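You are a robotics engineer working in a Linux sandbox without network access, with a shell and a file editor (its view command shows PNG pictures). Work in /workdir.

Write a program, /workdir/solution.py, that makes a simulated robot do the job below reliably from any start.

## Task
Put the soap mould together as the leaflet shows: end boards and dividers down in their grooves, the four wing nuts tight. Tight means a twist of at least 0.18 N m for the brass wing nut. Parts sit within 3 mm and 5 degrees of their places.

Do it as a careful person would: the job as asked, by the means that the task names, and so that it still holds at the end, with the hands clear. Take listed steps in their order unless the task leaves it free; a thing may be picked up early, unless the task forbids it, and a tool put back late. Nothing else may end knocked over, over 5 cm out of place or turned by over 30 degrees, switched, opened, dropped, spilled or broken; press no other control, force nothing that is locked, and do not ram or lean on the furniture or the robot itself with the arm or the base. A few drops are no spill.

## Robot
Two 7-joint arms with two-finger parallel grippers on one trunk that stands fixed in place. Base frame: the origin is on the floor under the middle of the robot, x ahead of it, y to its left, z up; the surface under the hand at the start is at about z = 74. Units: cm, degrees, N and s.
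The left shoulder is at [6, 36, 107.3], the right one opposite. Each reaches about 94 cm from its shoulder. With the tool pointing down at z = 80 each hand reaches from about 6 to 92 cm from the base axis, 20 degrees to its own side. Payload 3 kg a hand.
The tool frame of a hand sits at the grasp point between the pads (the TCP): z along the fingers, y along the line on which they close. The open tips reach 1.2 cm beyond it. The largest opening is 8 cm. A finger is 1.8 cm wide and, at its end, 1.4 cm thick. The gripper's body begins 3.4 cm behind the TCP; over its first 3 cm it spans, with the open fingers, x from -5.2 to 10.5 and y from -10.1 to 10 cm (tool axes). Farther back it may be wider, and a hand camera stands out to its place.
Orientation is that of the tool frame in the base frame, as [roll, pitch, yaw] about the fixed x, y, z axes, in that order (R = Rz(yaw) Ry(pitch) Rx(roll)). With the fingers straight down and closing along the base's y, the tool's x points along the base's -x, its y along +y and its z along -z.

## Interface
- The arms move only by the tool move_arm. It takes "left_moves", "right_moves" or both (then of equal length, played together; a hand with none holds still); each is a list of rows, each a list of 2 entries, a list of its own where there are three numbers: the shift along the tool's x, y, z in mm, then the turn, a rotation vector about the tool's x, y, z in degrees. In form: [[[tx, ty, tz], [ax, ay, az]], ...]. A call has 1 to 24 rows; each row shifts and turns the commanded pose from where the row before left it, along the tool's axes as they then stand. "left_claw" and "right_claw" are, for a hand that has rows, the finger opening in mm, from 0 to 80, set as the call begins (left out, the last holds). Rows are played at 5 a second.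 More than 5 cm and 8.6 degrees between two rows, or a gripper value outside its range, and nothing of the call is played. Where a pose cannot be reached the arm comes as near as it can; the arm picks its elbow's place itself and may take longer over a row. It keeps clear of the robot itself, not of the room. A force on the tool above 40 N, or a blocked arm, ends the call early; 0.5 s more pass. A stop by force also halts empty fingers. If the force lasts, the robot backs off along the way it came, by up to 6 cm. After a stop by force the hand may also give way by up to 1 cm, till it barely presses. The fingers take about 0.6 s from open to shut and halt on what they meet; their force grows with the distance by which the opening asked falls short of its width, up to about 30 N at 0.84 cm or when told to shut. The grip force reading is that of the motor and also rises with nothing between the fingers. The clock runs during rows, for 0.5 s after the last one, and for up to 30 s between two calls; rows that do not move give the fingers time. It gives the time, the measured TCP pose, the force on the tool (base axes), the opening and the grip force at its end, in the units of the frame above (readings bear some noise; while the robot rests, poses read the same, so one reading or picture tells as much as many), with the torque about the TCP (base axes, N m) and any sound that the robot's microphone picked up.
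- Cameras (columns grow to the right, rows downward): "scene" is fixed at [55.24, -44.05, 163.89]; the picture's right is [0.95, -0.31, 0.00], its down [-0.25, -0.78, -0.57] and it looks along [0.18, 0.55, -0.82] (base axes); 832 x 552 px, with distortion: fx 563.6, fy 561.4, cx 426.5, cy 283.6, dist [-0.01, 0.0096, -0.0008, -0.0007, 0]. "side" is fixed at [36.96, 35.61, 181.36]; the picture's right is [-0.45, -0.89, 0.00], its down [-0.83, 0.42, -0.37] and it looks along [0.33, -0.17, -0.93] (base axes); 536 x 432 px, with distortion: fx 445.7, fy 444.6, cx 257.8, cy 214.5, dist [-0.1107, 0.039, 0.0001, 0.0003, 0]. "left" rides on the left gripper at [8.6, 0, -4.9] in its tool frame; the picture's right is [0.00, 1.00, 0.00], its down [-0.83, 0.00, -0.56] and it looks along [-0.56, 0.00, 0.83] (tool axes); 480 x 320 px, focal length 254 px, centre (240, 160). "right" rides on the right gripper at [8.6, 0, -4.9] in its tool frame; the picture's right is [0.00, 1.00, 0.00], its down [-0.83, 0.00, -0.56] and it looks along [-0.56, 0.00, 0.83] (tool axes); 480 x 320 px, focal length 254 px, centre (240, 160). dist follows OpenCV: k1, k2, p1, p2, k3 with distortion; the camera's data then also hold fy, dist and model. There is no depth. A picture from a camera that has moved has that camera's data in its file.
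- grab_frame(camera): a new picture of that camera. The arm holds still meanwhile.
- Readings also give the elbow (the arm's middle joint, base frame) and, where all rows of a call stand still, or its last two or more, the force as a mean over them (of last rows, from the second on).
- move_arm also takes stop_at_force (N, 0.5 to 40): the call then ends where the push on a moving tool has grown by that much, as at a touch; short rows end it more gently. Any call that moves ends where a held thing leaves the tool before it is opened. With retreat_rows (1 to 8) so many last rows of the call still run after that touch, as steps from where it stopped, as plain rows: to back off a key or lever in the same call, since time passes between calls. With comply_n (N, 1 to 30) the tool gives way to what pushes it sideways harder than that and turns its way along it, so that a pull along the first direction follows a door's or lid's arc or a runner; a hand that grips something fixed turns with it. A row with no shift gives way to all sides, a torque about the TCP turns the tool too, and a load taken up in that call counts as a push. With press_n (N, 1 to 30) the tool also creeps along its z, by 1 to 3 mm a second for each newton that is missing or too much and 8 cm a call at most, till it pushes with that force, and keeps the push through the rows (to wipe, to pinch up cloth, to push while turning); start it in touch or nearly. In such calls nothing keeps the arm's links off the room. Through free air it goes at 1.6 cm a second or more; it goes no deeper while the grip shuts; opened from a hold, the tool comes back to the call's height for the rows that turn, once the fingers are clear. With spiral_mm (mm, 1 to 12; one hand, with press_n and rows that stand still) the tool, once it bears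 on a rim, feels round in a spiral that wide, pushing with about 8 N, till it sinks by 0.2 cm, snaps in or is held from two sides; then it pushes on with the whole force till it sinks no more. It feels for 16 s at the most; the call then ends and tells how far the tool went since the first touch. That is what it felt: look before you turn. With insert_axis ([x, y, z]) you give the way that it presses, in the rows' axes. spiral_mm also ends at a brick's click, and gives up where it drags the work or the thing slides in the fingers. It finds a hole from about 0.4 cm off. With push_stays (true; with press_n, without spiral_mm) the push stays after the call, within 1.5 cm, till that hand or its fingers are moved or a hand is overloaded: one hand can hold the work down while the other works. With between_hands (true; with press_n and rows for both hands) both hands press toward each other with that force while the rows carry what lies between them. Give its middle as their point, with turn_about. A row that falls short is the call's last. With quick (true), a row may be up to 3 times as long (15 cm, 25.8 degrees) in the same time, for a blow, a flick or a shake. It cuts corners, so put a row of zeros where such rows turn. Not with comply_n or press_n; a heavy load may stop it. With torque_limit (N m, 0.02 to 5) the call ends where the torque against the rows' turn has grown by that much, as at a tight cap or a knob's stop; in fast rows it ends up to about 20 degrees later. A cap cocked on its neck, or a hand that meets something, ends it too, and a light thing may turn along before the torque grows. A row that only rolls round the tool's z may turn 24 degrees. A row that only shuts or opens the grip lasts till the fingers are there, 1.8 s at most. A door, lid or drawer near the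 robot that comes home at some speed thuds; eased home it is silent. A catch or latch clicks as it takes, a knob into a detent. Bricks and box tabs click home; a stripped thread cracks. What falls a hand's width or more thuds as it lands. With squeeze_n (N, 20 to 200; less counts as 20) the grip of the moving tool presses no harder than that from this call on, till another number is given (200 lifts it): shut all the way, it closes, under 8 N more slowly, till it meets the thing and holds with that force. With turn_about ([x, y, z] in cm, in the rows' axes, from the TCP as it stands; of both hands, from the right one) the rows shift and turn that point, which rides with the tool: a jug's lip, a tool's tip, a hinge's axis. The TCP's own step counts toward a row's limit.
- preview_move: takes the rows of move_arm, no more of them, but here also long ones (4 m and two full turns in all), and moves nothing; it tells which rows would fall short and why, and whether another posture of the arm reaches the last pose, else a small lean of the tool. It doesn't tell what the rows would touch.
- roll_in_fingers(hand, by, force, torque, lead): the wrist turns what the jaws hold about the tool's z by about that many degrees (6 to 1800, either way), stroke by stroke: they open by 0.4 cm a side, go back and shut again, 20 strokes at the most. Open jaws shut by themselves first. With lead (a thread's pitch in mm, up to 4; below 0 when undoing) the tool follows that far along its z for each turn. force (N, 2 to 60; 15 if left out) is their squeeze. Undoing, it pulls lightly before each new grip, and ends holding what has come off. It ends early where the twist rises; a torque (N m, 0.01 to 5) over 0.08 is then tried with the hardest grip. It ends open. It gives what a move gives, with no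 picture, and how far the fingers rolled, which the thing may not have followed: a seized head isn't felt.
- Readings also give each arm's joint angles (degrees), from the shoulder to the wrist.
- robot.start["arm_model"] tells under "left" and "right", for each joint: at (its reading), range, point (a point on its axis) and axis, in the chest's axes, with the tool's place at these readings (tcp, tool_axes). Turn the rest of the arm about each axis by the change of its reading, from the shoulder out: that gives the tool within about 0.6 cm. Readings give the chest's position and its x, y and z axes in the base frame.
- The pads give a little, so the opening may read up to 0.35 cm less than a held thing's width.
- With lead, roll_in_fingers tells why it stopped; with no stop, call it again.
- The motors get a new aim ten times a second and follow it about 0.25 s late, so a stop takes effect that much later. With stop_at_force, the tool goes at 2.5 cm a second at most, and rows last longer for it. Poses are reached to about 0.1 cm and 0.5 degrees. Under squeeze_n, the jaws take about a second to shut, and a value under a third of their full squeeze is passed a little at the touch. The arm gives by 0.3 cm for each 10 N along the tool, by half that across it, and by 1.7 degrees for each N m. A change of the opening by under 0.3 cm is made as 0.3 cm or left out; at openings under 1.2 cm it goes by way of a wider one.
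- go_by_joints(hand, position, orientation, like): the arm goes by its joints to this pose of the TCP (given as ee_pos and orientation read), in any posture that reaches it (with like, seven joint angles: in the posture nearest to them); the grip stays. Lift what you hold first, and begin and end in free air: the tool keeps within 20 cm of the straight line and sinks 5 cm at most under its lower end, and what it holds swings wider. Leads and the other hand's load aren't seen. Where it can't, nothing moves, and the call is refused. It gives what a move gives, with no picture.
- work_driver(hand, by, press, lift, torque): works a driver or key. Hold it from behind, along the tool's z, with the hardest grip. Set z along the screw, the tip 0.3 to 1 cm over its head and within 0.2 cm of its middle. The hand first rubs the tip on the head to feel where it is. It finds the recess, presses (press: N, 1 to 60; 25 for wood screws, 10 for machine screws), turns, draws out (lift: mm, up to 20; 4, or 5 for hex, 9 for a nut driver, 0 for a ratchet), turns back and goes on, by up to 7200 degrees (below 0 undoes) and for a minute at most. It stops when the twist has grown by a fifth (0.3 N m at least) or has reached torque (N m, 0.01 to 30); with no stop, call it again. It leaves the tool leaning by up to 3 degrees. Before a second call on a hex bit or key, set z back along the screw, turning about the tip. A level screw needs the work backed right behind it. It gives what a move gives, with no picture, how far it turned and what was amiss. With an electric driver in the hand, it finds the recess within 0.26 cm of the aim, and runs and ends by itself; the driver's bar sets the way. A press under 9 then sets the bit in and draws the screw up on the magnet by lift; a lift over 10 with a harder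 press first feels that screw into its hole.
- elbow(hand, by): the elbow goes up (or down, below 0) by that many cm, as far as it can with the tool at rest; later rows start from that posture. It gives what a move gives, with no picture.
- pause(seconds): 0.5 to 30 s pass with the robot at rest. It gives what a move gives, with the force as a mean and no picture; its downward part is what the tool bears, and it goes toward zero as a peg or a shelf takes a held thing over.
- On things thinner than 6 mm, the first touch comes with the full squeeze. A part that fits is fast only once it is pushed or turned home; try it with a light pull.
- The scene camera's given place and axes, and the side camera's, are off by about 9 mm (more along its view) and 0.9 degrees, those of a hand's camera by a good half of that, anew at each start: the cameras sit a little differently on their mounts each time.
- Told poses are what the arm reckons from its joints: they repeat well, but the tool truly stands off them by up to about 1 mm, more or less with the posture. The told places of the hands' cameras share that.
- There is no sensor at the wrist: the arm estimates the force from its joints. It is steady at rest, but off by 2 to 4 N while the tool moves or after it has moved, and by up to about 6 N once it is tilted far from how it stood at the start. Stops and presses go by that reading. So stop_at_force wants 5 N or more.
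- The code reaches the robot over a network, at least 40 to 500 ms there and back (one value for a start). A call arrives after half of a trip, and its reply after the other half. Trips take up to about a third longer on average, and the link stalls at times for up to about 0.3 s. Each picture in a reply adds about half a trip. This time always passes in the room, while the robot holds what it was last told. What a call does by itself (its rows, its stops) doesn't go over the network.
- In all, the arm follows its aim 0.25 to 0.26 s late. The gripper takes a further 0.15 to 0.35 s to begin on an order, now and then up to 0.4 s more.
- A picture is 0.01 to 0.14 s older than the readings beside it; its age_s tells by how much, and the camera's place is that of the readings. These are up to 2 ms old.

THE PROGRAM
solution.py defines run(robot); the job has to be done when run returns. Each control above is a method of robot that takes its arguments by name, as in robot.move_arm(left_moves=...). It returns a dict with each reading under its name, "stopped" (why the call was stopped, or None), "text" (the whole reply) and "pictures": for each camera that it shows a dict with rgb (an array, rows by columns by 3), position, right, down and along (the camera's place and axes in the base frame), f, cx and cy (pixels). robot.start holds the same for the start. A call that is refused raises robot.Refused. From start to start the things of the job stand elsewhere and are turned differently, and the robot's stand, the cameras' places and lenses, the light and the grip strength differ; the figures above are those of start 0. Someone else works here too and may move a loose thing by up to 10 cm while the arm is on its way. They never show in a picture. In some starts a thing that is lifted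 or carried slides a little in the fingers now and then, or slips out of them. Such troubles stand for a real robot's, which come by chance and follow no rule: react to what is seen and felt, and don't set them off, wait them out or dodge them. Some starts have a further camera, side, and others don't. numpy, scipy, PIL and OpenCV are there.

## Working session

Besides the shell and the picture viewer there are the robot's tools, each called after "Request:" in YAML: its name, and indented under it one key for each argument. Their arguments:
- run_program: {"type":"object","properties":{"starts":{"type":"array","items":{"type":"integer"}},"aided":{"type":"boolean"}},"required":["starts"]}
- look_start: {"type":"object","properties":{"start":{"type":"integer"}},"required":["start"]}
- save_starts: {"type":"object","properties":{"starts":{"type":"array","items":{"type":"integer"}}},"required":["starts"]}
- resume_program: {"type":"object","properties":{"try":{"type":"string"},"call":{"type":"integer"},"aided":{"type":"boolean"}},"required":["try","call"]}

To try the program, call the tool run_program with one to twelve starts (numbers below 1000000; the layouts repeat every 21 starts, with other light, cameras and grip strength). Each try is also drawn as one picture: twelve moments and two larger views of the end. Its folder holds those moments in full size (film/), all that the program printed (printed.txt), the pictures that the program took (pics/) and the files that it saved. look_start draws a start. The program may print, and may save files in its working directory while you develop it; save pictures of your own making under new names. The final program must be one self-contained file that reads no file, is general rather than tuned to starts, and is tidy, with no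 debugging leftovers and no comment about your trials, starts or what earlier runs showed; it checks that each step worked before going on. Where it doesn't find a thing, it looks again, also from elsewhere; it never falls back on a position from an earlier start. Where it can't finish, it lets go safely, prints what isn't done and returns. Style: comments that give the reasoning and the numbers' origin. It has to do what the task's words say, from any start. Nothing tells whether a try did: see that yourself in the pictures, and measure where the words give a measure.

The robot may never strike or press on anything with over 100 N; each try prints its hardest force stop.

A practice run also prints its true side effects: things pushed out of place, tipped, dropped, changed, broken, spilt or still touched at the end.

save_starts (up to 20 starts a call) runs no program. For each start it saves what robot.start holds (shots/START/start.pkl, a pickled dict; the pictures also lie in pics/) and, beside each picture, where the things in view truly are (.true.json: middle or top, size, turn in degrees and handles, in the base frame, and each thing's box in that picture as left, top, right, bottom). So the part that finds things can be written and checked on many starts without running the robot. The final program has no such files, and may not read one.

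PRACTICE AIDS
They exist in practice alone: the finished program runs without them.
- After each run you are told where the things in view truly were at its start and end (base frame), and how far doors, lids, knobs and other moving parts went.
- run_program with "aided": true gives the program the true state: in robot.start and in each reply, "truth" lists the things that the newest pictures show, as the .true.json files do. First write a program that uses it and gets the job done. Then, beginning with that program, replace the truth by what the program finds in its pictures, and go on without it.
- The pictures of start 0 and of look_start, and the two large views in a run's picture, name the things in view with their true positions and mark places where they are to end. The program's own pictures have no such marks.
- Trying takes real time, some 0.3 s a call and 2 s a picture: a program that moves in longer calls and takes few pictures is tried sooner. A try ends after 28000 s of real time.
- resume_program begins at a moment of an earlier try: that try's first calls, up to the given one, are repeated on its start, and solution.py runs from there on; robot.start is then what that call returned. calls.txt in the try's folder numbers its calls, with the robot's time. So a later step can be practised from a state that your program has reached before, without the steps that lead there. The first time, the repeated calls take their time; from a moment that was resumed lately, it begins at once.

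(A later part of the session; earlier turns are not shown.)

```bash
cd /workdir; cat src/h_job.py
```

```text
# ---------------------------------------------------------------- handling
def between_pads(shape, pose):
    """The pose in the tool frame once the pads have centred a thing and turned it square to them."""
    axis = pose.R[:, np.abs(pose.R[1]).argmax()]
    pose = Pose(R=turn(np.degrees(np.cross(axis * np.sign(axis[1]), [0, 1, 0])))) @ pose
    return pose.shifted([0, -pose(shape.middle)[1], 0])


def resting(shape, xy, R, level=TABLE):
    """The pose, turned by R, at which a shape's middle is over xy and its lowest point at that level."""
    lowest = (np.concatenate(shape.corners) @ R[2]).min()
    return Pose(np.append(xy - (R @ shape.middle)[:2], level - lowest), R)


def skimming(point, R, level=TABLE):
    """The tool's pose that has a low point between the pads, their lowest corner 0.8 mm over that level."""
    height = level + 0.08 - 1.25 * R[2, 2] + 0.9 * abs(R[2, 0])
    # The more the hand leans, the nearer the point has to be to that corner.
    x = -np.clip(1.2 * R[2, 0], -0.6, 0.6)
    return Pose(point - R @ [x, 0, (point[2] - height - x * R[2, 0]) / R[2, 2]], R)


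def way_out(thing, tool):
    """A hand leaves a thing upward; a side that stands on its end, back along the fingers."""
    return -tool.R[:, 2] if thing.on_end else UP


class Grip:
    """The tool's pose in a thing's frame, and the thing's width between the pads."""

    def __init__(self, pose, width, play=0.6, spread=0.0):
        self.pose, self.width, self.spread = pose, width, spread
        # How far the fingers lean when the thing is upright.
        self.lean = np.linalg.norm(pose.tool_lean)
        # Under 1.2 cm the fingers go by way of a wider opening.
        self.opening = min(max(width + 2 * play, 1.4), 8.0)

    def holds(self, opening):
        """The pads give, so the opening reads up to 0.35 cm less than the width."""
        return max(self.width - 0.37 - self.spread, 0.1) < opening < self.width + 0.15 + self.spread


class Hands:
    """Takes, carries and sets down things."""

    def __init__(self, robot):
        self.bench = Bench()
        self.arms = self.left, self.right = [Arm(robot, name, self.bench) for name in ('left', 'right')]
        self.unfinished = []  # the grips, as (arm, pose), that did not end with the thing set down

    def use(self, arm):
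        """The arms work one at a time; the other waits beside the robot."""
        for other in self.arms:
            if other is not arm or arm.astray:
                other.park()
        return arm

    @staticmethod
    def can_come_down(arm, relief, poses, opening, strained=False):
        """For each pose, whether the arm reaches it and the hand has room on its way down to it."""
        able = relief.admits(poses, opening) if poses else np.zeros(0, bool)
        for rise in (0.0, 9.0):
            if able.any():
                q, stretch = arm.kinematics.solve([pose.raised(rise) for pose in itertools.compress(poses, able)])
                able[able] = arm.kinematics.within(q, stretch, strained) & relief.admits_arm(arm.kinematics.forearm(q))
        return able

    def can_grip(self, arm, relief, shape, poses, grip, strained=False):
        """For each of these poses of a part, whether the arm can take or leave it there by this grip."""
        tools = [pose @ grip.pose for pose in poses]
        able = self.can_come_down(arm, relief, tools, grip.opening, strained)
        # To a side on its end the hand comes from over its top, 6 cm off.
        for rise in (0, 12) if poses and Thing(shape, poses[0]).on_end else ():
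            beside = [tool.shifted(rise * UP - 6 * tool.R[:, 2]) for tool in itertools.compress(tools, able)]
            able[able] = self.can_come_down(arm, relief, beside, grip.opening)
        return able

    def choose(self, thing, grips, goals, arms, strained=False):
        """The first grip, with an arm and a goal, that serves both to take the thing and to put it there.

        One that has gone wrong in that very place comes last, and is given up after the second time.
        """
        def failures(grip, arm):
            return sum(other is arm and pose.near(thing.pose @ grip.pose, 1.0, 12.0) for other, pose in self.unfinished)
        relief = Relief(self.bench, [thing])
        for grip, arm in sorted(itertools.product(grips, arms), key=lambda pair: failures(*pair)):
            if failures(grip, arm) < 2 and self.can_grip(arm, relief, thing.shape, [thing.pose], grip, strained)[0]:
                for first in range(0, len(goals), 200):
                    able = self.can_grip(arm, relief, thing.shape, goals[first:first + 200], grip)
                    if able.any():
                        return arm, grip, goals[first + able.argmax()]
        return None

    def sees(self, arm, things, freedom=STANDING, view=None):
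        """Fits things to a new picture; someone may have moved them since they were last seen."""
        poses = [thing.pose for thing in things]
        share = fit(things, [view or arm.look()], self.bench.scene(arm.name), freedom, SEARCHING[1:])
        if share > (STILL_THERE if things[0].pose.near(poses[0], 0.4, 3.0) else FOUND):
            return True
        for thing, pose in zip(things, poses):
            thing.pose = pose
        return False

    def relook(self, arm, things, freedom=STANDING, view=None):
        if not self.sees(arm, things, freedom, view):
            raise Failed(f'the {things[0].shape.name} is not where it was')

    def lower(self, arm, goal, within=0.3):
        """Straight to a pose that should be free, feeling for what may be in the way."""
        arm.move(goal, step=0.5, settle=1, stop_at_force=10)
        if arm.pose.distance(goal) > within:
            raise Failed(f'the {arm.name} hand met something at {np.round(arm.pose.p, 1)}')

    def close_on(self, arm, things, grip):
        """Grips the first of some things that stand together."""
        thing = things[0]
        goal = thing.pose @ grip.pose
        out = way_out(thing, goal)
        # From 6 cm off the camera sees the thing ahead of the fingers.
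        self.use(arm).travel(goal.shifted(6 * out), claw=grip.opening)
        view = arm.look()
        if thing.racked:
            self.relook(arm, self.bench.rack(), view=view)
        self.relook(arm, things, view=view)
        goal = thing.pose @ grip.pose
        self.unfinished.append((arm, goal))
        # The last stretch runs along the pads, for a board that leans.
        closing = goal.R[:, 1]
        arm.move(goal.shifted(4 * unit(out - out @ closing * closing)))
        # Tips that are to press on a thing feel their way only till just over it, as a stop would ease them off.
        self.lower(arm, goal if grip.width else goal.raised(0.35))
        arm.hold = grip
        if not grip.width:
            arm.move(goal, settle=1)
            return
        # The pads turn a lying nut square, which presses it on the table; a soft grip leaves the arm time to give.
        if grip.spread:
            arm.grip(0, rows=7, squeeze_n=20)
        if not grip.holds(arm.grip(0, rows=6, squeeze_n=200)) or arm.stopped:
            raise Failed(f'the fingers missed the {thing.shape.name}')

    def take(self, arm, thing, grip):
        self.close_on(arm, [thing], grip)
        view = arm.look()
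        held = view.tool.inverse() @ thing.pose
        arm.load, arm.origin = thing, thing.pose
        thing.pose = arm.gripped = held if grip.spread else between_pads(thing.shape, held)
        thing.holder, thing.racked = arm.name, False
        arm.sighted = self.sight(arm, view, arm.gripped)
        # A board that has fallen into the mould may be jammed in a groove; a stiff pull would lift the side too.
        if arm.origin.lean > 6 and arm.origin(thing.shape.middle)[2] > FLOOR:
            if not arm.move(arm.aim.raised(4.8), step=0.2, comply_n=2):
                raise Failed(f'the {thing.shape.name} did not come free')
            arm.aim = arm.look().tool

    def sight(self, arm, view, guess):
        """The load's pose in the tool frame as one picture gives it; it is free to slide and pivot on the pads."""
        thing = Thing(arm.load.shape, guess)
        thing.holder = arm.name
        scene = [other for other in self.bench.scene(arm.name) if other is not arm.load]
        fit([thing], [view], scene, (0.4, 0.03, 0.4, 0.3, 3.0, 0.3), (0.6, 0.3, 0.15, 0.15))
        return thing.pose

    def release(self, arm):
        """Lets go and backs off till the camera sees the thing."""
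        thing = arm.load
        thing.pose = arm.look().tool @ thing.pose
        thing.holder = arm.load = None
        self.unfinished.pop()
        arm.grip(arm.hold.opening)
        arm.hold = None
        arm.move(arm.aim.shifted(7 * way_out(thing, arm.aim)), step=2.0)

    def check_load(self, arm, view):
        """Makes sure that the load is still there, and measures how it lies in the fingers."""
        thing = arm.load
        if not arm.hold.holds(arm.opening):
            raise Failed(f'the {thing.shape.name} slipped out of the fingers')
        sighted = self.sight(arm, view, arm.sighted)
        change = sighted @ arm.sighted.inverse()
        corners = arm.gripped(np.concatenate(thing.shape.corners))
        print('    slid', thing.shape.name, np.abs(change(corners) - corners).max(0), change.p, turn_vector(change.R))  # DEV
        # A picture tells this well only for a wide part; a board held by its faces shows just an edge.
        wide = thing.shape is SIDE or thing.shape is not NUT and abs(arm.gripped.R[1, 1]) > 0.9
        if wide and np.abs(change(corners) - corners).max() > 0.15:
            arm.gripped, arm.sighted = change @ arm.gripped, sighted
        thing.pose = arm.gripped
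        fit([thing], [view], self.bench.scene(arm.name), (0.01, 0.03, 0.01, 0.3, 0.05, 0.3))

    def put_down(self, arm, goal):
        """Sets the load on the table."""
        thing, tool = arm.load, goal @ arm.hold.pose
        # It may hang lower in the fingers than it was taken, most of all a side that hangs endways.
        sag = 4.0 if Thing(thing.shape, goal).on_end else 1.0
        arm.travel(tool.raised(sag + 1))
        self.check_load(arm, arm.look())
        if thing.shape is SIDE:
            # On its end it topples from 5 degrees of lean, so it is set right and pressed down lightly.
            tool = (goal @ thing.pose.inverse()).raised(-0.15)
            arm.move(tool.raised(sag + 1))
        self.lower(arm, tool, within=sag)
        self.release(arm)
        if thing.shape is SIDE:
            thing.pose = thing.pose.at_height(goal.p[2])

    def carry(self, thing, grips, goals, strained=False):
        """Moves a thing to the first of these places on the table that it can get to; returns the arm, if any."""
        plan = self.choose(thing, grips, goals, self.arms if thing.shape in (NUT, SIDE) else self.arms[::-1], strained)
        if plan:
            self.take(plan[0], thing, plan[1])
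            self.put_down(plan[0], plan[2])
        return plan and plan[0]

    def slide(self, arm, things, grip, poses):
        """Leads the first of some things along the table through these poses, as far as it follows."""
        self.close_on(arm, things, grip)
        first, slip = poses[0], Pose()
        # The route holds only if no one has moved them meanwhile.
        for k in range(1, len(poses), 6) if things[0].pose.near(first, 1.0, 4.0) else ():
            arrived = arm.play([pose @ grip.pose for pose in poses[k:k + 6]])
            led = arm.pose @ grip.pose.inverse()
            led = Pose([*led.p[:2], first.p[2]], turn([0, 0, (led @ first.inverse()).yaw]) @ first.R)
            place_together(things, led @ slip)
            if not (arrived and self.sees(arm, things) and things[0].pose.near(led, 1.5, 6.0)):
                break
            slip = led.inverse() @ things[0].pose
        arm.grip(grip.opening)
        arm.hold = None
        arm.move(arm.aim.raised(8), step=2.5)

    def let_go(self):
        """After a mishap: what is still held goes back where it came from, and the hands rise clear."""
        for arm in self.arms:
            arm.aim = arm.look().tool
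            if arm.load and arm.hold.holds(arm.opening):
                goal = arm.origin @ arm.load.pose.inverse()
                try:
                    arm.travel(goal.raised(2.5))
                    arm.move(goal, step=0.3, settle=1, stop_at_force=8)
                except Failed as reason:
                    print(f'Letting go here: {reason}.')
            if arm.load:
                arm.load.holder, arm.load.pose, arm.load = None, arm.origin, None
            if arm.hold:
                arm.grip(arm.hold.opening)
                arm.hold = None
            if arm.aim.p[2] < self.bench.skyline + 8:
                arm.move(arm.aim.at_height(self.bench.skyline + 9), step=1.5)

    def line_up(self, arm, place):
        """Brings the load to the pose that `place` gives for each new picture."""
        for _ in range(4):
            view = arm.look()
            self.check_load(arm, view)
            want = place(view) @ arm.load.pose.inverse()
            corners = np.concatenate(arm.load.solids())
            error = np.abs(want(corners) - view.tool(corners)).max(0)
            print('    line_up', error)  # DEV
            # The arm's own friction leaves about 0.5 mm.
            if (error < [0.07, 0.07, 0.12]).all():
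                break
            arm.move(want @ view.tool.inverse() @ arm.aim, settle=1)
```

```bash
cd /workdir; cat src/f_bench.py
```

```text
# ---------------------------------------------------------------- what stands where
# The share of met edges is 0.8 or more for a part that is there, and mostly under 0.5 for a wrong guess.
FOUND = 0.62
# Less will do for a part that turns out to be just where it was; an empty place gives under 0.3.
STILL_THERE = 0.45
HALF_TURN = Pose.flat(0, 0, 0, 180)
PARTS = {BASE: 1, BLOCK: 1, SIDE: 2, END: 2, DIVIDER: 4, NUT: 4}
STUDS = np.array([[x, y, STUD_HEIGHT] for x in (-STUD_X, STUD_X) for y in (-STUD_Y, STUD_Y)])


def standing(x, y, yaw):
    return Pose.flat(x, y, TABLE, yaw)


def upside_down(shape):
    return Pose([0, 0, shape.high[2]], turn([0, 180, 0]))


def side_seat(k):
    """In the base's frame; the grooves face inward."""
    return Pose.flat(0, (-STUD_Y, STUD_Y)[k], BASE_SIZE[2], 180 * k)


def board_seat(k):
    return Pose([GROOVE_X[k], 0, BASE_SIZE[2]])


def nut_seats(k):
    """A nut may point any way on its stud, and be up to 7 mm short of the rim."""
    return [Pose.flat(*STUDS[k, :2], RIM - TABLE + 0.2, yaw) for yaw in range(0, 180, 15)]


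def slot(k):
    return Pose([SLOT_X[k], 0, SLOT_FLOOR])


def circle_points(radius):
    return np.insert(circle(0, 0, radius), 2, 0, axis=1)


class Bench:
    """The table and the things on it."""

    def __init__(self):
        self.coarse, self.fine = Grid(0.5), Grid(0.2)
        self.things = []
        self.front = self.right = self.left = self.backdrop = None

    def all(self, shape):
        return [thing for thing in self.things if thing.shape is shape]

    def loose(self, shape):
        return [thing for thing in self.all(shape) if thing.seat is None]

    def seated(self, shape):
        return {thing.seat: thing for thing in self.all(shape) if thing.seat is not None}

    def missing(self, shape):
        return PARTS[shape] - len(self.all(shape))

    def at(self, pose):
        return any(np.linalg.norm(thing.pose.p - pose.p) < 1.5 for thing in self.things)

    @property
    def base(self):
        return next(iter(self.all(BASE)), None)

    @property
    def block(self):
        return next(iter(self.all(BLOCK)), None)

    @property
    def state(self):
        """The base's x, y and yaw."""
        return np.append(self.base.pose.p[:2], self.base.pose.yaw)

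    @property
    def skyline(self):
        """The top of the tallest thing in the work area, which as a rule is a divider in the mould."""
        return max([TAB_TOP] + [solid[:, 2].max() for thing in self.scene() for solid in thing.solids()])

    def scene(self, holder=None):
        return [t for t in self.things if t.holder in (None, holder)]

    def mould(self):
        """The base and what has been put on it."""
        return [self.base] + [t for t in self.things if t.seat is not None]

    def rack(self):
        """The block and the boards that are still in it."""
        return self.all(BLOCK) + [t for t in self.things if t.racked]

    def inside(self, xy):
        """How far a place lies inside the table's edges."""
        x, y = xy[..., 0], xy[..., 1]
        return np.minimum.reduce([x - self.front, y - self.right, self.left - y])

    def find_table(self, views):
        """Its edges, where the grey top gives way to the orange floor, and the things along its back."""
        grid = self.fine
        filled = evidence(views, 'filled', TABLE, grid)
        xs, ys = grid.xy[:, 0, 0], grid.xy[0, :, 1]
        bare_rows = np.median(filled[:, np.abs(ys - 5) < 45], axis=1) < -0.5
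        self.front = xs[bare_rows.argmax()]
        strip = filled[(xs > self.front + 3) & (xs < self.front + 18)]
        bare_columns = ndimage.binary_opening(np.percentile(strip, 30, axis=0) < -0.8, np.ones(10))
        self.right, self.left = ys[bare_columns][[0, -1]]
        # The leaflet leans back by 30 degrees from its white lower edge; the job's parts end at about x = 90.
        white = ndimage.binary_opening(evidence(views, 'board top', TABLE, grid) > 0, np.ones((3, 30)))
        behind = np.maximum.accumulate(white & (grid.xy[..., 0] > 88), axis=0)
        behind = ndimage.binary_dilation(behind, np.ones((5, 15))) | (grid.xy[..., 0] > 106)
        self.backdrop = TABLE + np.minimum(behind * 1.5 + behind.cumsum(0) * grid.cell / np.tan(np.radians(30)), 28)

    def places(self, views, material, z, shape, place, yaws, count):
        """Where a shape may be, going by where its material shows at height z."""
        grid = self.coarse if shape.high[0] > 10 else self.fine
        seen = evidence(views, material, z, grid, self.scene())
        # A side may stand out over the table's edge; the yellow tape along that edge would pass for brass.
        seen = np.where(self.inside(grid.xy) > {SIDE: -3.0, NUT: 2.8}.get(shape, 0.0), seen, np.float32(0))
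        found = candidates(shape.corners, place, seen, grid, 1.0 if shape is NUT else 1.5, yaws, count)
        return [pose for score, pose in found if score > 0.25]

    def add(self, shape, poses, views, freedom=STANDING, reaches=SEARCHING, others=(), least=FOUND):
        """Takes the guess that fits the views best as a new thing, if any fits and one is missing."""
        if not self.missing(shape):
            return None
        things = [Thing(shape, pose) for pose in poses]
        shares = [fit([thing], views, self.scene() + list(others), freedom, reaches) for thing in things]
        best = things[np.argmax(shares)]
        print('  add', shape.name, best.middle, np.round(shares, 2))  # DEV
        if max(shares) < least or any(np.linalg.norm(t.middle - best.middle) < 1.5 for t in self.things):
            return None
        self.things.append(best)
        return best

    def locate_mould(self, views, mould):
        """Moves the base, and what was on it when last seen, to where the views show it, the same way round."""
        base = mould[0]
        last = base.pose

        def guesses():
            # Its long edges are met anywhere along its length, and a fit draws it in from 1.5 cm only.
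            yield [last @ Pose([x, 0, 0]) for x in (0, 3, -3) if last]
            for z in (TABLE + 1, RIM - 2):
                yield self.places(views, 'filled', z, BASE, standing, np.arange(0, 180, 2), 3)
        parts = [(thing.shape, last.inverse() @ thing.pose) for thing in mould[1:]]
        # A side may have got on to its studs unnoticed.
        builds = [parts] + [parts + [(SIDE, side_seat(k))] for k in (0, 1) if last and len(parts) < 2]
        for poses in guesses():
            poses = [pose @ HALF_TURN if last and abs(wrap(pose.yaw - last.yaw)) > 90 else pose for pose in poses]
            groups = [[Thing(BASE, pose)] + [Thing(shape, pose @ place) for shape, place in build]
                      for pose in poses for build in builds]
            shares = [fit(group, views, self.things, reaches=SEARCHING) for group in groups]
            print('  base', [(g[0].pose.p - last.p)[:2].round(1).tolist() for g in groups[::len(builds)] if last], np.round(shares, 2))  # DEV
            if max(shares, default=0) > FOUND:
                base.pose = last or Pose()
                return place_together(mould, groups[np.argmax(shares)][0].pose)
        raise Failed('the base was not found')

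    def follow_mould(self, views, holder):
        """Finds the mould again while a hand holds a part."""
        known, mould = self.things, self.mould()
        self.things = [thing for thing in known if thing.holder == holder]
        try:
            self.locate_mould(views, mould)
        finally:
            self.things = known

    def find_block(self, views, last):
        """The light tops of its boards give it away; with few of them left, its own outline does."""
        def boards(pose):
            return [Thing(shape, pose @ slot(k)) for k, shape in enumerate(BOARDS)]

        def guesses():
            yield from [last] if last else []
            seen = evidence(views, 'board top', TABLE + SLOT_FLOOR + END_SIZE[2], self.fine, self.scene())
            seen[self.inside(self.fine.xy) <= 0] = 0
            solids = [board.solids()[0] for board in boards(Pose())]
            yield from (pose for _, pose in candidates(solids, standing, seen, self.fine, 1.5, np.arange(0, 180, 3), 3))
            yield from self.places(views, 'filled', TABLE + 1.5, BLOCK, standing, np.arange(0, 180, 2), 5)
        for pose in guesses():
            if block := self.add(BLOCK, [pose], views, others=boards(pose)):
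                every = boards(block.pose)
                for board in every:
                    others = [b for b in every if b is not board and not self.at(b.pose)]
                    if found := self.add(board.shape, [board.pose], views, IN_SLOT, SEARCHING[1:], others):
                        found.racked = True
                return

    def find_seated(self, views, shape, seats, before):
        """Parts of this shape in their seats, which are given by their numbers in the base's frame.

        `before` is what was on the base when it was last seen.
        """
        others = [thing for thing in before if shape is SIDE and thing.shape is not SIDE]
        for k, poses in seats.items():
            least = STILL_THERE if any(thing.shape is shape and thing.seat == k for thing in before) else FOUND
            self.add(shape, [self.base.pose @ pose for pose in poses], views, SEATED, SEARCHING[2:], others, least)
            for thing in self.loose(shape):
                if self.sits(thing, k):
                    thing.seat = k

    def sits(self, thing, k, within=0.28):
        """Whether a part is down in that seat; the task allows 3 mm. A nut need only be on its stud."""
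        place = self.base.pose.inverse() @ thing.pose
        if thing.shape is NUT:
            return np.linalg.norm(place.p[:2] - STUDS[k, :2]) < 0.4 and place.lean < 8
        seat = side_seat(k) if thing.shape is SIDE else board_seat(k)
        return np.linalg.norm(place.p - seat.p) < within and place.lean < 2.5

    def find_all(self, views):
        """Works out afresh where every part is, whatever has happened to it."""
        mould, last_block = self.mould() if self.base else [Thing(BASE, None)], self.block and self.block.pose
        known, self.things = self.things, []
        if self.front is None:
            self.find_table(views)
        try:
            self.locate_mould(views, mould)
        except Failed:
            self.things = known
            raise
        self.things, pose = mould[:1], mould[0].pose
        rim = np.linspace([-11, -0.3, SIDE_SIZE[2]], [11, -0.3, SIDE_SIZE[2]], 12)
        seats = {k: [side_seat(k)] for k in (0, 1) if coverage(views, 'beech top', (pose @ side_seat(k))(rim)) > 0.5}
        self.find_seated(views, SIDE, seats, mould[1:])
        framed = len(self.mould()) == 3
        grooves = {shape: {k: [board_seat(k)] for k in range(6) if framed and BOARDS[k] is shape}
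                   for shape in (DIVIDER, END)}
        for shape, seats in grooves.items():
            self.find_seated(views, shape, seats, mould[1:])
        if framed:
            brass = [coverage(views, 'brass', pose(stud + circle_points(0.6))) for stud in STUDS]
            self.find_seated(views, NUT, {k: nut_seats(k) for k in range(4) if brass[k] > 0.2}, mould[1:])
        self.find_block(views, last_block)
        if self.missing(SIDE):
            yaws = np.arange(0, 180, 1.5)
            for pose in self.places(views, 'beech top', TABLE + SIDE_SIZE[2], SIDE, standing, yaws, 4):
                # One that fits less well may rest on something, and is left to the wider search.
                self.add(SIDE, [pose, pose @ HALF_TURN], views, least=0.75)
        while self.missing(SIDE) and self.find_fallen(views, SIDE):
            pass
        self.find_nuts(views)
        for shape, seats in grooves.items():
            while self.missing(shape) and self.find_fallen(views, shape):
                # It may have hidden one that is in its grooves.
                self.find_seated(views, shape, seats, mould[1:])

    def find_fallen(self, views, shape):
        """A side or board that lies or leans anyhow, on the table or on the other things."""
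        def known_ground(points):
            backdrop = self.backdrop[tuple(np.moveaxis(self.fine.cells(points), -1, 0))]
            return (self.inside(points) > 0) & (backdrop < TABLE + 0.1)
        grid = self.coarse
        points = np.stack([grid.points(TABLE + z) for z in np.arange(-0.3, 30 if shape is SIDE else 16, grid.cell)], 2)
        votes = unexplained(views, shape, self.scene(), points, known_ground)
        votes[~known_ground(points) | (points[..., 2] < TABLE)] = -2
        poses = plate_poses(shape, votes, points[0, 0, 0], grid.cell)
        # Only a divider has a top, and only a side has two different faces.
        poses = [pose @ upside_down(shape) if shape is not DIVIDER and pose.lean > 90 else pose for pose in poses]
        poses += [pose @ HALF_TURN for pose in poses if shape is SIDE]
        # Grooves that face the table lie in the dark, and a third of the side's edges with them.
        return poses and self.add(shape, poses, views, ANYHOW, least=STILL_THERE if shape is SIDE else FOUND)

    def find_nuts(self, views):
        def guesses():
            yield from self.places(views, 'brass', TABLE + 0.6, NUT, lying_nut, np.arange(0, 360, 12), 8)
            yield from self.places(views, 'brass', TABLE + 1.0, NUT, standing, np.arange(0, 180, 12), 8)
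        for pose in guesses() if self.missing(NUT) else ():
            x, y, _ = Thing(NUT, pose).middle
            self.add(NUT, [lying_nut(x, y, pose.yaw, rest) for rest in NUT_RESTS] + [standing(x, y, pose.yaw)], views)
            if not self.missing(NUT):
                break
```

```bash
cd /workdir; sed -n 1,340p src/i_job.py
```

```text
# ---------------------------------------------------------------- the job
# x, y, z, yaw and tilt of the views. They differ in place, height and yaw, as the calibration needs.
SURVEY = {
    'left': [(60, 14, 108, 0, 8), (64, 36, 110, 0, 8), (60, 58, 108, 0, 8), (70, 50, 104, -90, 15),
             (68, 34, 102, -160, 20), (66, 26, 92, -160, 10), (66, 26, 92, -45, 0), (68, 24, 92, 70, 0),
             (68, 24, 103, 70, 10)],
    'right': [(62, -38, 108, 0, 8), (62, -14, 108, 0, 8), (68, -30, 104, 90, 15), (68, -14, 102, 170, 20),
              (66, -10, 92, 170, 10), (66, -10, 92, 60, 0), (68, -14, 92, -55, 0), (68, -16, 103, -55, 10)],
}
TILTS = (0, 5, -5, 10, -10, 15, 20, 25, 30, 35, 40)
# The ways by which a part may be slid over the table.
SHIFTS = np.r_[circle_points(5.0), circle_points(10.0), circle_points(15.0)]


def top_grips(shape):
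    """Grips on the top of a standing part, the least leaning first."""
    # An end board is held high so that the fingers' links pass the divider next to it.
    depth, yaw, width, play = {SIDE: (0.7, 0, SIDE_SIZE[1], 0.6), END: (0.2, 90, END_SIZE[0], 0.35),
                               DIVIDER: (0.6, 90, DIVIDER_SIZE[0], 0.6), NUT: (0.25, 90, NUT_SPAN, 0.5)}[shape]
    return [Grip(Pose([0, 0, shape.high[2] - depth], down(yaw + flip, tilt)), width, play)
            for tilt in TILTS for flip in (0, 180)]


# A lying nut is stood up by turning it about its wing tips. So near the table the hand can lean from
# 34 degrees toward its camera to 56 away from it. That leaves 24 of the nut's 114 degrees, and
# from up to 35 it tips onto its face by itself.
NUT_PICK_TILT, NUT_PLACE_TILT = -34.0, 56.0


def lying_grip(nut, yaw, tilt):
    """A grip on a nut that lies like this: across its wing tips near yaw 90 or 270, else on its body."""
    R, askew = down(nut.yaw + yaw, tilt), abs(wrap(yaw, 180))
    if askew > 76:
        return Grip(nut.inverse() @ skimming(nut(WING_TIP), R), NUT_SPAN, 0.5)
    if askew + abs(tilt) / 2 <= 30 and nut.lean < 150:
        # A finger that went between the wings would wedge there, so it passes just over them, 9 mm up.
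        tool = skimming(np.append(nut([0, 0, 0.5])[:2], TABLE + 1.2), R, TABLE + 0.8)
    else:
        tool = skimming(nut([0, 0, 1.0]), R)
    # The pads may land on the wings or on the body, so the width is not known.
    return Grip(nut.inverse() @ tool, 2.0, 1.3 if askew else 0.7, spread=1.9)


def side_grips(pose):
    """Grips near the middle of a side that lies or stands like this, from its top or from a flank."""
    _, width, height = SIDE_SIZE
    faces = (0, height, width), (90, width, height), (270, width, height)
    # At greater tilts the hand's body would meet the side.
    grips = [Grip(Pose(SIDE.middle, turn([roll, 0, 0])) @ Pose([x, 0, size / 2 - depth], down(flip, tilt)), across)
             for depth in (0.7, 0.0) for x in (0, 2.5, -2.5, 5, -5) for tilt in (0, 30, 20, -20) for flip in (0, 180)
             for roll, size, across in faces]
    return [grip for grip in grips if np.linalg.norm((pose @ grip.pose).tool_lean) < 72]


def board_grips(board):
    """Grips on a board that lies or leans anyhow: on its faces, or on two of its edges."""
    shape, pose = board.shape, board.pose
    thickness, _, height = shape.high - shape.low
    # Its whole width would leave the fingers no play, so across it only a divider's tab is held.
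    # Between the pads that tab reads 3 mm narrower than other things of its width.
    spans = [(0, thickness)] + [(1, TAB_WIDTH - 0.3)] * (shape is DIVIDER) + [(2, height)]
    grips = []
    for tilt, (axis, width), side in itertools.product((0, -20, 20, -30, 30, 40, 50), spans, (1, -1)):
        closing = side * pose.R[:, axis]
        if abs(closing[2]) > 0.7:
            continue
        ahead = unit(closing[2] * closing - UP)
        R = np.c_[np.cross(closing, ahead), closing, ahead] @ turn([0, tilt, 0])
        if axis == 0:
            # The TCP goes 6 mm past the first edge that it meets, on a line through the middle or beside it.
            starts = [board.middle + R @ [beside, 0, -9] for beside in (0, 1.2, -1.2, 2.4, -2.4)]
            tools = [Pose(start + (cast(start, R.T[2:], [(shape, pose)])[0][0] + 0.6) * R[:, 2], R) for start in starts]
        elif axis == 2 or R[:, 2] @ pose.R[:, 2] < 0.1:
            point = board.middle if axis == 2 else pose([0, 0, height - TAB_HEIGHT / 2])
            # The fingers go down past it if there is room, else to just over what it lies on.
            levels = {max(TABLE, point[2] - thickness / 2 - below) for below in (0.7, 0.0, -0.1)}
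            tools = [skimming(point, R, level) for level in sorted(levels)]
        else:
            tools = []
        grips += [Grip(pose.inverse() @ tool, width, 0.7) for tool in tools]
    return grips


class Job(Hands):
    def __init__(self, robot):
        super().__init__(robot)
        self.tight = set()

    def survey(self, aside):
        """Finds all parts from the views of both hands, taken that much farther to the left."""
        views = []
        for arm in self.arms[::-1]:
            self.use(arm)
            own = []
            for x, y, z, yaw, tilt in SURVEY[arm.name]:
                arm.travel(Pose([x, y + aside, max(z, self.bench.skyline + 6)], down(yaw, tilt)), claw=8.0)
                own.append(arm.look())
            if not arm.camera.seated and arm.camera.calibrate(own) < 100:
                raise Failed(f'the {arm.name} camera could not be calibrated')
            views += own
        self.bench.find_all(views)
        self.tight &= set(self.bench.seated(NUT))

    def finish(self):
        """Looks and works in turn, till a look finds nothing left to do or ten rounds bring no gain."""
        idle, best = 0, 0
        while idle < 10:
            try:
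                # What was missed may show from elsewhere.
                self.survey((0, 5, -5)[idle % 3])
                if not self.left_to_do():
                    break
                self.work()
            except (Failed, self.left.robot.Refused) as reason:
                print(f'Looking again: {reason}.')
                self.let_go()
            done = sum(thing.seat is not None for thing in self.bench.things) + len(self.tight)
            idle, best = (0, done) if done > best else (idle + 1, best)
        for arm in self.arms:
            arm.park()
        print(f'Not done: {self.left_to_do()}.' if self.left_to_do() else 'The mould is together.')

    def left_to_do(self):
        counts = {f'{shape.name}(s) not in place': PARTS[shape] - len(self.bench.seated(shape))
                  for shape in (SIDE, END, DIVIDER)}
        counts['wing nut(s) not tight'] = PARTS[NUT] - len(self.tight)
        return ', '.join(f'{count} {what}' for what, count in counts.items() if count)

    def work(self):
        """The leaflet's steps in their order."""
        self.mount_sides()
        self.insert_boards(END)
        self.insert_boards(DIVIDER)
        self.fit_nuts()

    def need(self, shape):
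        loose = self.bench.loose(shape)
        if not loose:
            raise Failed(f'a {shape.name} was not found')
        return loose

    # ------------------------------------------------------------ the base
    def bring_base_near(self, shape):
        """Slides the base till the hands reach the places for these parts; True if anything was moved.

        The sides stand on the left, the boards on the right, and the nuts lie mostly on the left.
        """
        bench = self.bench
        sides = [(self.left, side_seat(k).p) for k in (0, 1)]
        boards = [(self.right, board_seat(k).p) for k in (0, 5)]
        studs = [(self.left, stud) for stud in STUDS]
        task = {SIDE: sides + boards, NUT: studs}.get(shape, boards)
        for moves in range(9):
            route = BaseRoute(bench, self.arms)
            # The first side makes a firm handle to steer by, so its seat alone has to be reached.
            handle = bool(bench.seated(SIDE))
            if not handle:
                task = [max(sides, key=lambda pair: spare_reach(bench.state, [pair]))]
            if spare_reach(bench.state, task) > (0.0 if handle else 1.0):
                return moves > 0
            wishes = [(200, lambda states: spare_reach(states, task)), (60, lambda states: spare_reach(states, studs))]
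            self.move_base(*(handle and route.steered(wishes) or self.plan_drag(route, task)))
        raise Failed('the base could not be brought within reach')

    def move_base(self, arm, grip, states):
        """Follows a route, unless a nut has to be put aside first; True if it did."""
        if self.clear_way(states):
            return False
        self.slide(arm, self.bench.mould(), grip, [standing(*state) for state in states])
        # It slips along its length, and from close by one groove looks like the next.
        self.find_mould(arm)
        return True

    def make_room(self, thing, grips):
        """Slides the mould out of the way of a hand that is to take a thing; returns its route."""
        bench = self.bench
        relief = Relief(bench, bench.mould() + [thing])
        for strained, grip, arm in itertools.product((False, True), grips, self.arms):
            pose = thing.pose @ grip.pose
            if self.can_come_down(arm, relief, [pose], grip.opening, strained)[0]:
                joints, _ = arm.kinematics.solve([pose])
                points = np.r_[pose(hand_points(grip.opening)), arm.kinematics.forearm(joints)[0]]
                for _ in range(5):
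                    route = BaseRoute(bench, self.arms)
                    plan = route.steered([(200, lambda states: route.spare_room(states, points))])
                    if not plan or route.spare_room(plan[2][-1], points) < 0:
                        break
                    if self.move_base(*plan):
                        return plan[2]
        raise Failed(f'no hand can take the {thing.shape.name}')

    def plan_drag(self, route, task):
        relief, sides = Relief(self.bench, [self.bench.base]), self.bench.seated(SIDE)
        for stud, states in route.dragged(task):
            grips = [Grip(Pose(stud - 0.6 * UP, down(yaw, tilt)), 2 * STUD_RADIUS, 0.7)
                     for tilt in (0, 15, 30) for yaw in range(0, 360, 30) if int(stud[1] > 0) not in sides]
            for grip, arm in itertools.product(grips, self.arms):
                poses = [standing(*state) @ grip.pose for state in states[::4]]
                if self.can_come_down(arm, relief, poses, grip.opening).all():
                    return arm, grip, states
        raise Failed('no hand can move the base')

    def clear_way(self, states):
        """Puts aside a nut that the base would run into or end beside; False if no hand can take such a nut."""
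        for nut in self.bench.loose(NUT):
            distances = base_distance(states, nut.middle)
            if (distances.min() < 3.0 or distances[-1] < 6.0) and self.move_nut(nut, states):
                return True
        return False

    def find_mould(self, arm):
        """Looks for the mould from higher up, with or without a load in the hand."""
        views, middle = [], self.bench.base.pose.p
        for swing in (-40, 0, 40):
            bearing = heading(middle - arm.kinematics.shoulder)
            # With the TCP 4 cm short of it, the camera has the mould in its picture ahead of the fingers.
            place = middle + turn([0, 0, bearing + swing]) @ [-4, 0, 0]
            place = np.clip(place, [self.bench.front + 7, -40, 0], [70, 40, 0])
            arm.travel(Pose(place + 97 * UP, turn([0, 0, bearing + swing - arm.aim.tool_yaw]) @ arm.aim.R))
            views.append(arm.look())
        self.bench.follow_mould(views, arm.name)

    def over_mould(self, arm, seat):
        """Carries the load to a pose in the base's frame, following the mould if someone has moved it."""
        for _ in range(3):
            goal = self.bench.base.pose @ seat @ arm.load.pose.inverse()
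            if not arm.kinematics.reaches(goal):
                raise Failed('the mould is out of reach')
            arm.travel(goal)
            if self.sees(arm, self.bench.mould()):
                return
            self.find_mould(arm)
        raise Failed('the mould keeps moving')

    # ------------------------------------------------------------ sides and boards
    def mount_sides(self):
        bench = self.bench
        for _ in range(16):
            if len(bench.seated(SIDE)) == 2:
                return
            # One that has fallen over, or on to something, is first stood on the table again.
            fallen = [side for side in bench.loose(SIDE) if side.pose.lean > 6 or side.pose.p[2] > TABLE + 1]
            if any(self.right_side(side) for side in fallen):
                continue
            # If no hand can do that, mounting the other side may make room.
            loose = [side for side in self.need(SIDE) if side not in fallen]
            if not loose:
                raise Failed('no hand can stand the side up')
            self.bring_base_near(SIDE)
            # The nearer seat is filled first, and the side nearer to the base is taken first.
            free = sorted({0, 1} - set(bench.seated(SIDE)),
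                          key=lambda k: -spare_reach(bench.state, [(self.left, side_seat(k).p)]))
            loose.sort(key=lambda side: base_distance(bench.state, side.middle))
            plans = {(side, k): self.choose(side, top_grips(SIDE), [bench.base.pose @ side_seat(k)], self.arms)
                     for side in loose for k in free}

            def lean(pair):
                return plans[pair][1].lean if plans[pair] else 99
            # Which side goes where decides how far the hand has to lean.
            pairings = [list(zip(sides, free)) for sides in itertools.permutations(loose)]
            side, k = min(min(pairings, key=lambda pairs: sum(map(lean, pairs))), key=lean)
            if not plans[side, k]:
                far = self.left.kinematics.radius(side.middle) > Kinematics.UPRIGHT_REACH
                if not (far and self.fetch_side(side, top_grips(SIDE)) or self.right_side(side)):
                    raise Failed('no hand can bring the side to its place')
                continue
            arm, grip, _ = plans[side, k]
            self.take(arm, side, grip)
            self.insert(arm, k, side_seat(k), STUD_TOP - FLOOR, lambda view: bench.base.pose @ side_seat(k))
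        raise Failed('the sides are not both on')

    def right_side(self, side):
        """Takes a side one step nearer to standing where the left hand can take it; False if no hand can."""
        relief, fallen = Relief(self.bench, [side]), side.pose.lean > 6
        grips = side_grips(side.pose) if fallen else top_grips(SIDE)
        places = [place for hand in self.arms for place in self.spots(side, hand, 300)]
        places.sort(key=lambda place: np.linalg.norm(place.p - side.middle))
        goals = self.with_room(relief, [place.raised(TABLE) for place in places])
        # Its seat may want it either way round.
        for grip in top_grips(SIDE)[:2]:
            goals = list(itertools.compress(goals, self.can_grip(self.left, relief, SIDE, goals, grip)))
        arm = self.carry(side, [grip for grip in grips if grip.lean < 45], goals)
        if not arm and side.on_end:
            # Its top and its bottom are alike.
            side.pose = side.pose @ upside_down(SIDE)
            grips = side_grips(side.pose)
            arm = self.carry(side, [grip for grip in grips if grip.lean < 45], goals)
        arm = arm or fallen and (self.up_end(side, places[:900]) or self.lay_side(side, places))
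        if not arm:
            return self.clear_way(np.array([[*side.middle[:2], side.pose.yaw]])) or self.fetch_side(side, grips)
        # Which face has the grooves may only show now.
        view, turned = arm.look(), Thing(SIDE, side.pose @ HALF_TURN)
        others = [thing for thing in self.bench.scene() if thing is not side]
        side.pose = max(side, turned, key=lambda guess: fit([guess], [view], others)).pose
        self.relook(arm, [side], view=view)
        return True

    def with_room(self, relief, poses):
        """Those poses of a side that keep it 2 cm from other things and from the table's edges."""
        rims = [pose(SIDE.points) for pose in poses]
        return [pose for pose, rim in zip(poses, rims)
                if min(relief.at(relief.room, rim).min(), self.bench.inside(rim).min()) > 2]

    def up_end(self, side, places):
        """Near the table a hand cannot roll a side about its length. On its end, the fingers can go round it."""
        relief, ways = Relief(self.bench, [side]), []
        for angle in 90, -90:
            rest = resting(SIDE, np.zeros(2), turn([0, angle, 0]))
            goals = [place @ rest for place in places]
            # The next grip has to be one on its top.
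            tops = [grip for grip in side_grips(rest) if grip.lean < 35][:2]
            able = [self.can_grip(arm, relief, SIDE, goals, grip) for arm in self.arms for grip in tops]
            ways.append((rest, list(itertools.compress(goals, np.any(able, 0)))))
        for grip, (rest, goals) in itertools.product(side_grips(side.pose), ways):
            if np.linalg.norm((rest @ grip.pose).tool_lean) < 72 and (arm := self.carry(side, [grip], goals)):
                return arm
        return None

    def lay_side(self, side, places):
        """Lays a side on its flank where a hand has room to lean, as it must to stand it on its end."""
        relief = Relief(self.bench, [side])
        rest = resting(SIDE, np.zeros(2), turn([np.copysign(90, side.pose.R[2, 1]), 0, 0]))
        goals = self.with_room(relief, [place @ rest for place in places])
        goals = [goal for goal in goals if not goal.near(side.pose, 3.0, 25.0)]
        leaning = [grip for grip in side_grips(rest) if 25 < np.linalg.norm((rest @ grip.pose).tool_lean) < 35][:2]
        able = np.any([self.can_grip(arm, relief, SIDE, goals, grip) for arm in self.arms for grip in leaning], 0)
        return self.carry(side, side_grips(side.pose), list(itertools.compress(goals, able)))

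    def fetch_side(self, side, grips):
        """Slides a side nearer, if need be by one end; False if the hand cannot."""
        grips = [Grip(grip.pose.shifted([x - grip.pose.p[0], 0, 0]), grip.width)
                 for grip in grips for x in (0, 6, -6, 11, -11)]
        radius = self.left.kinematics.radius
        return self.fetch(side, grips, [self.left], radius(side.middle) - radius(side.middle + SHIFTS))

    def fetch(self, thing, grips, arms, gains):
        """Slides a thing by that one of the SHIFTS which gains most, in cm; False if no hand can."""
        relief, rim = Relief(self.bench, [thing]), thing.pose(thing.shape.points)
```

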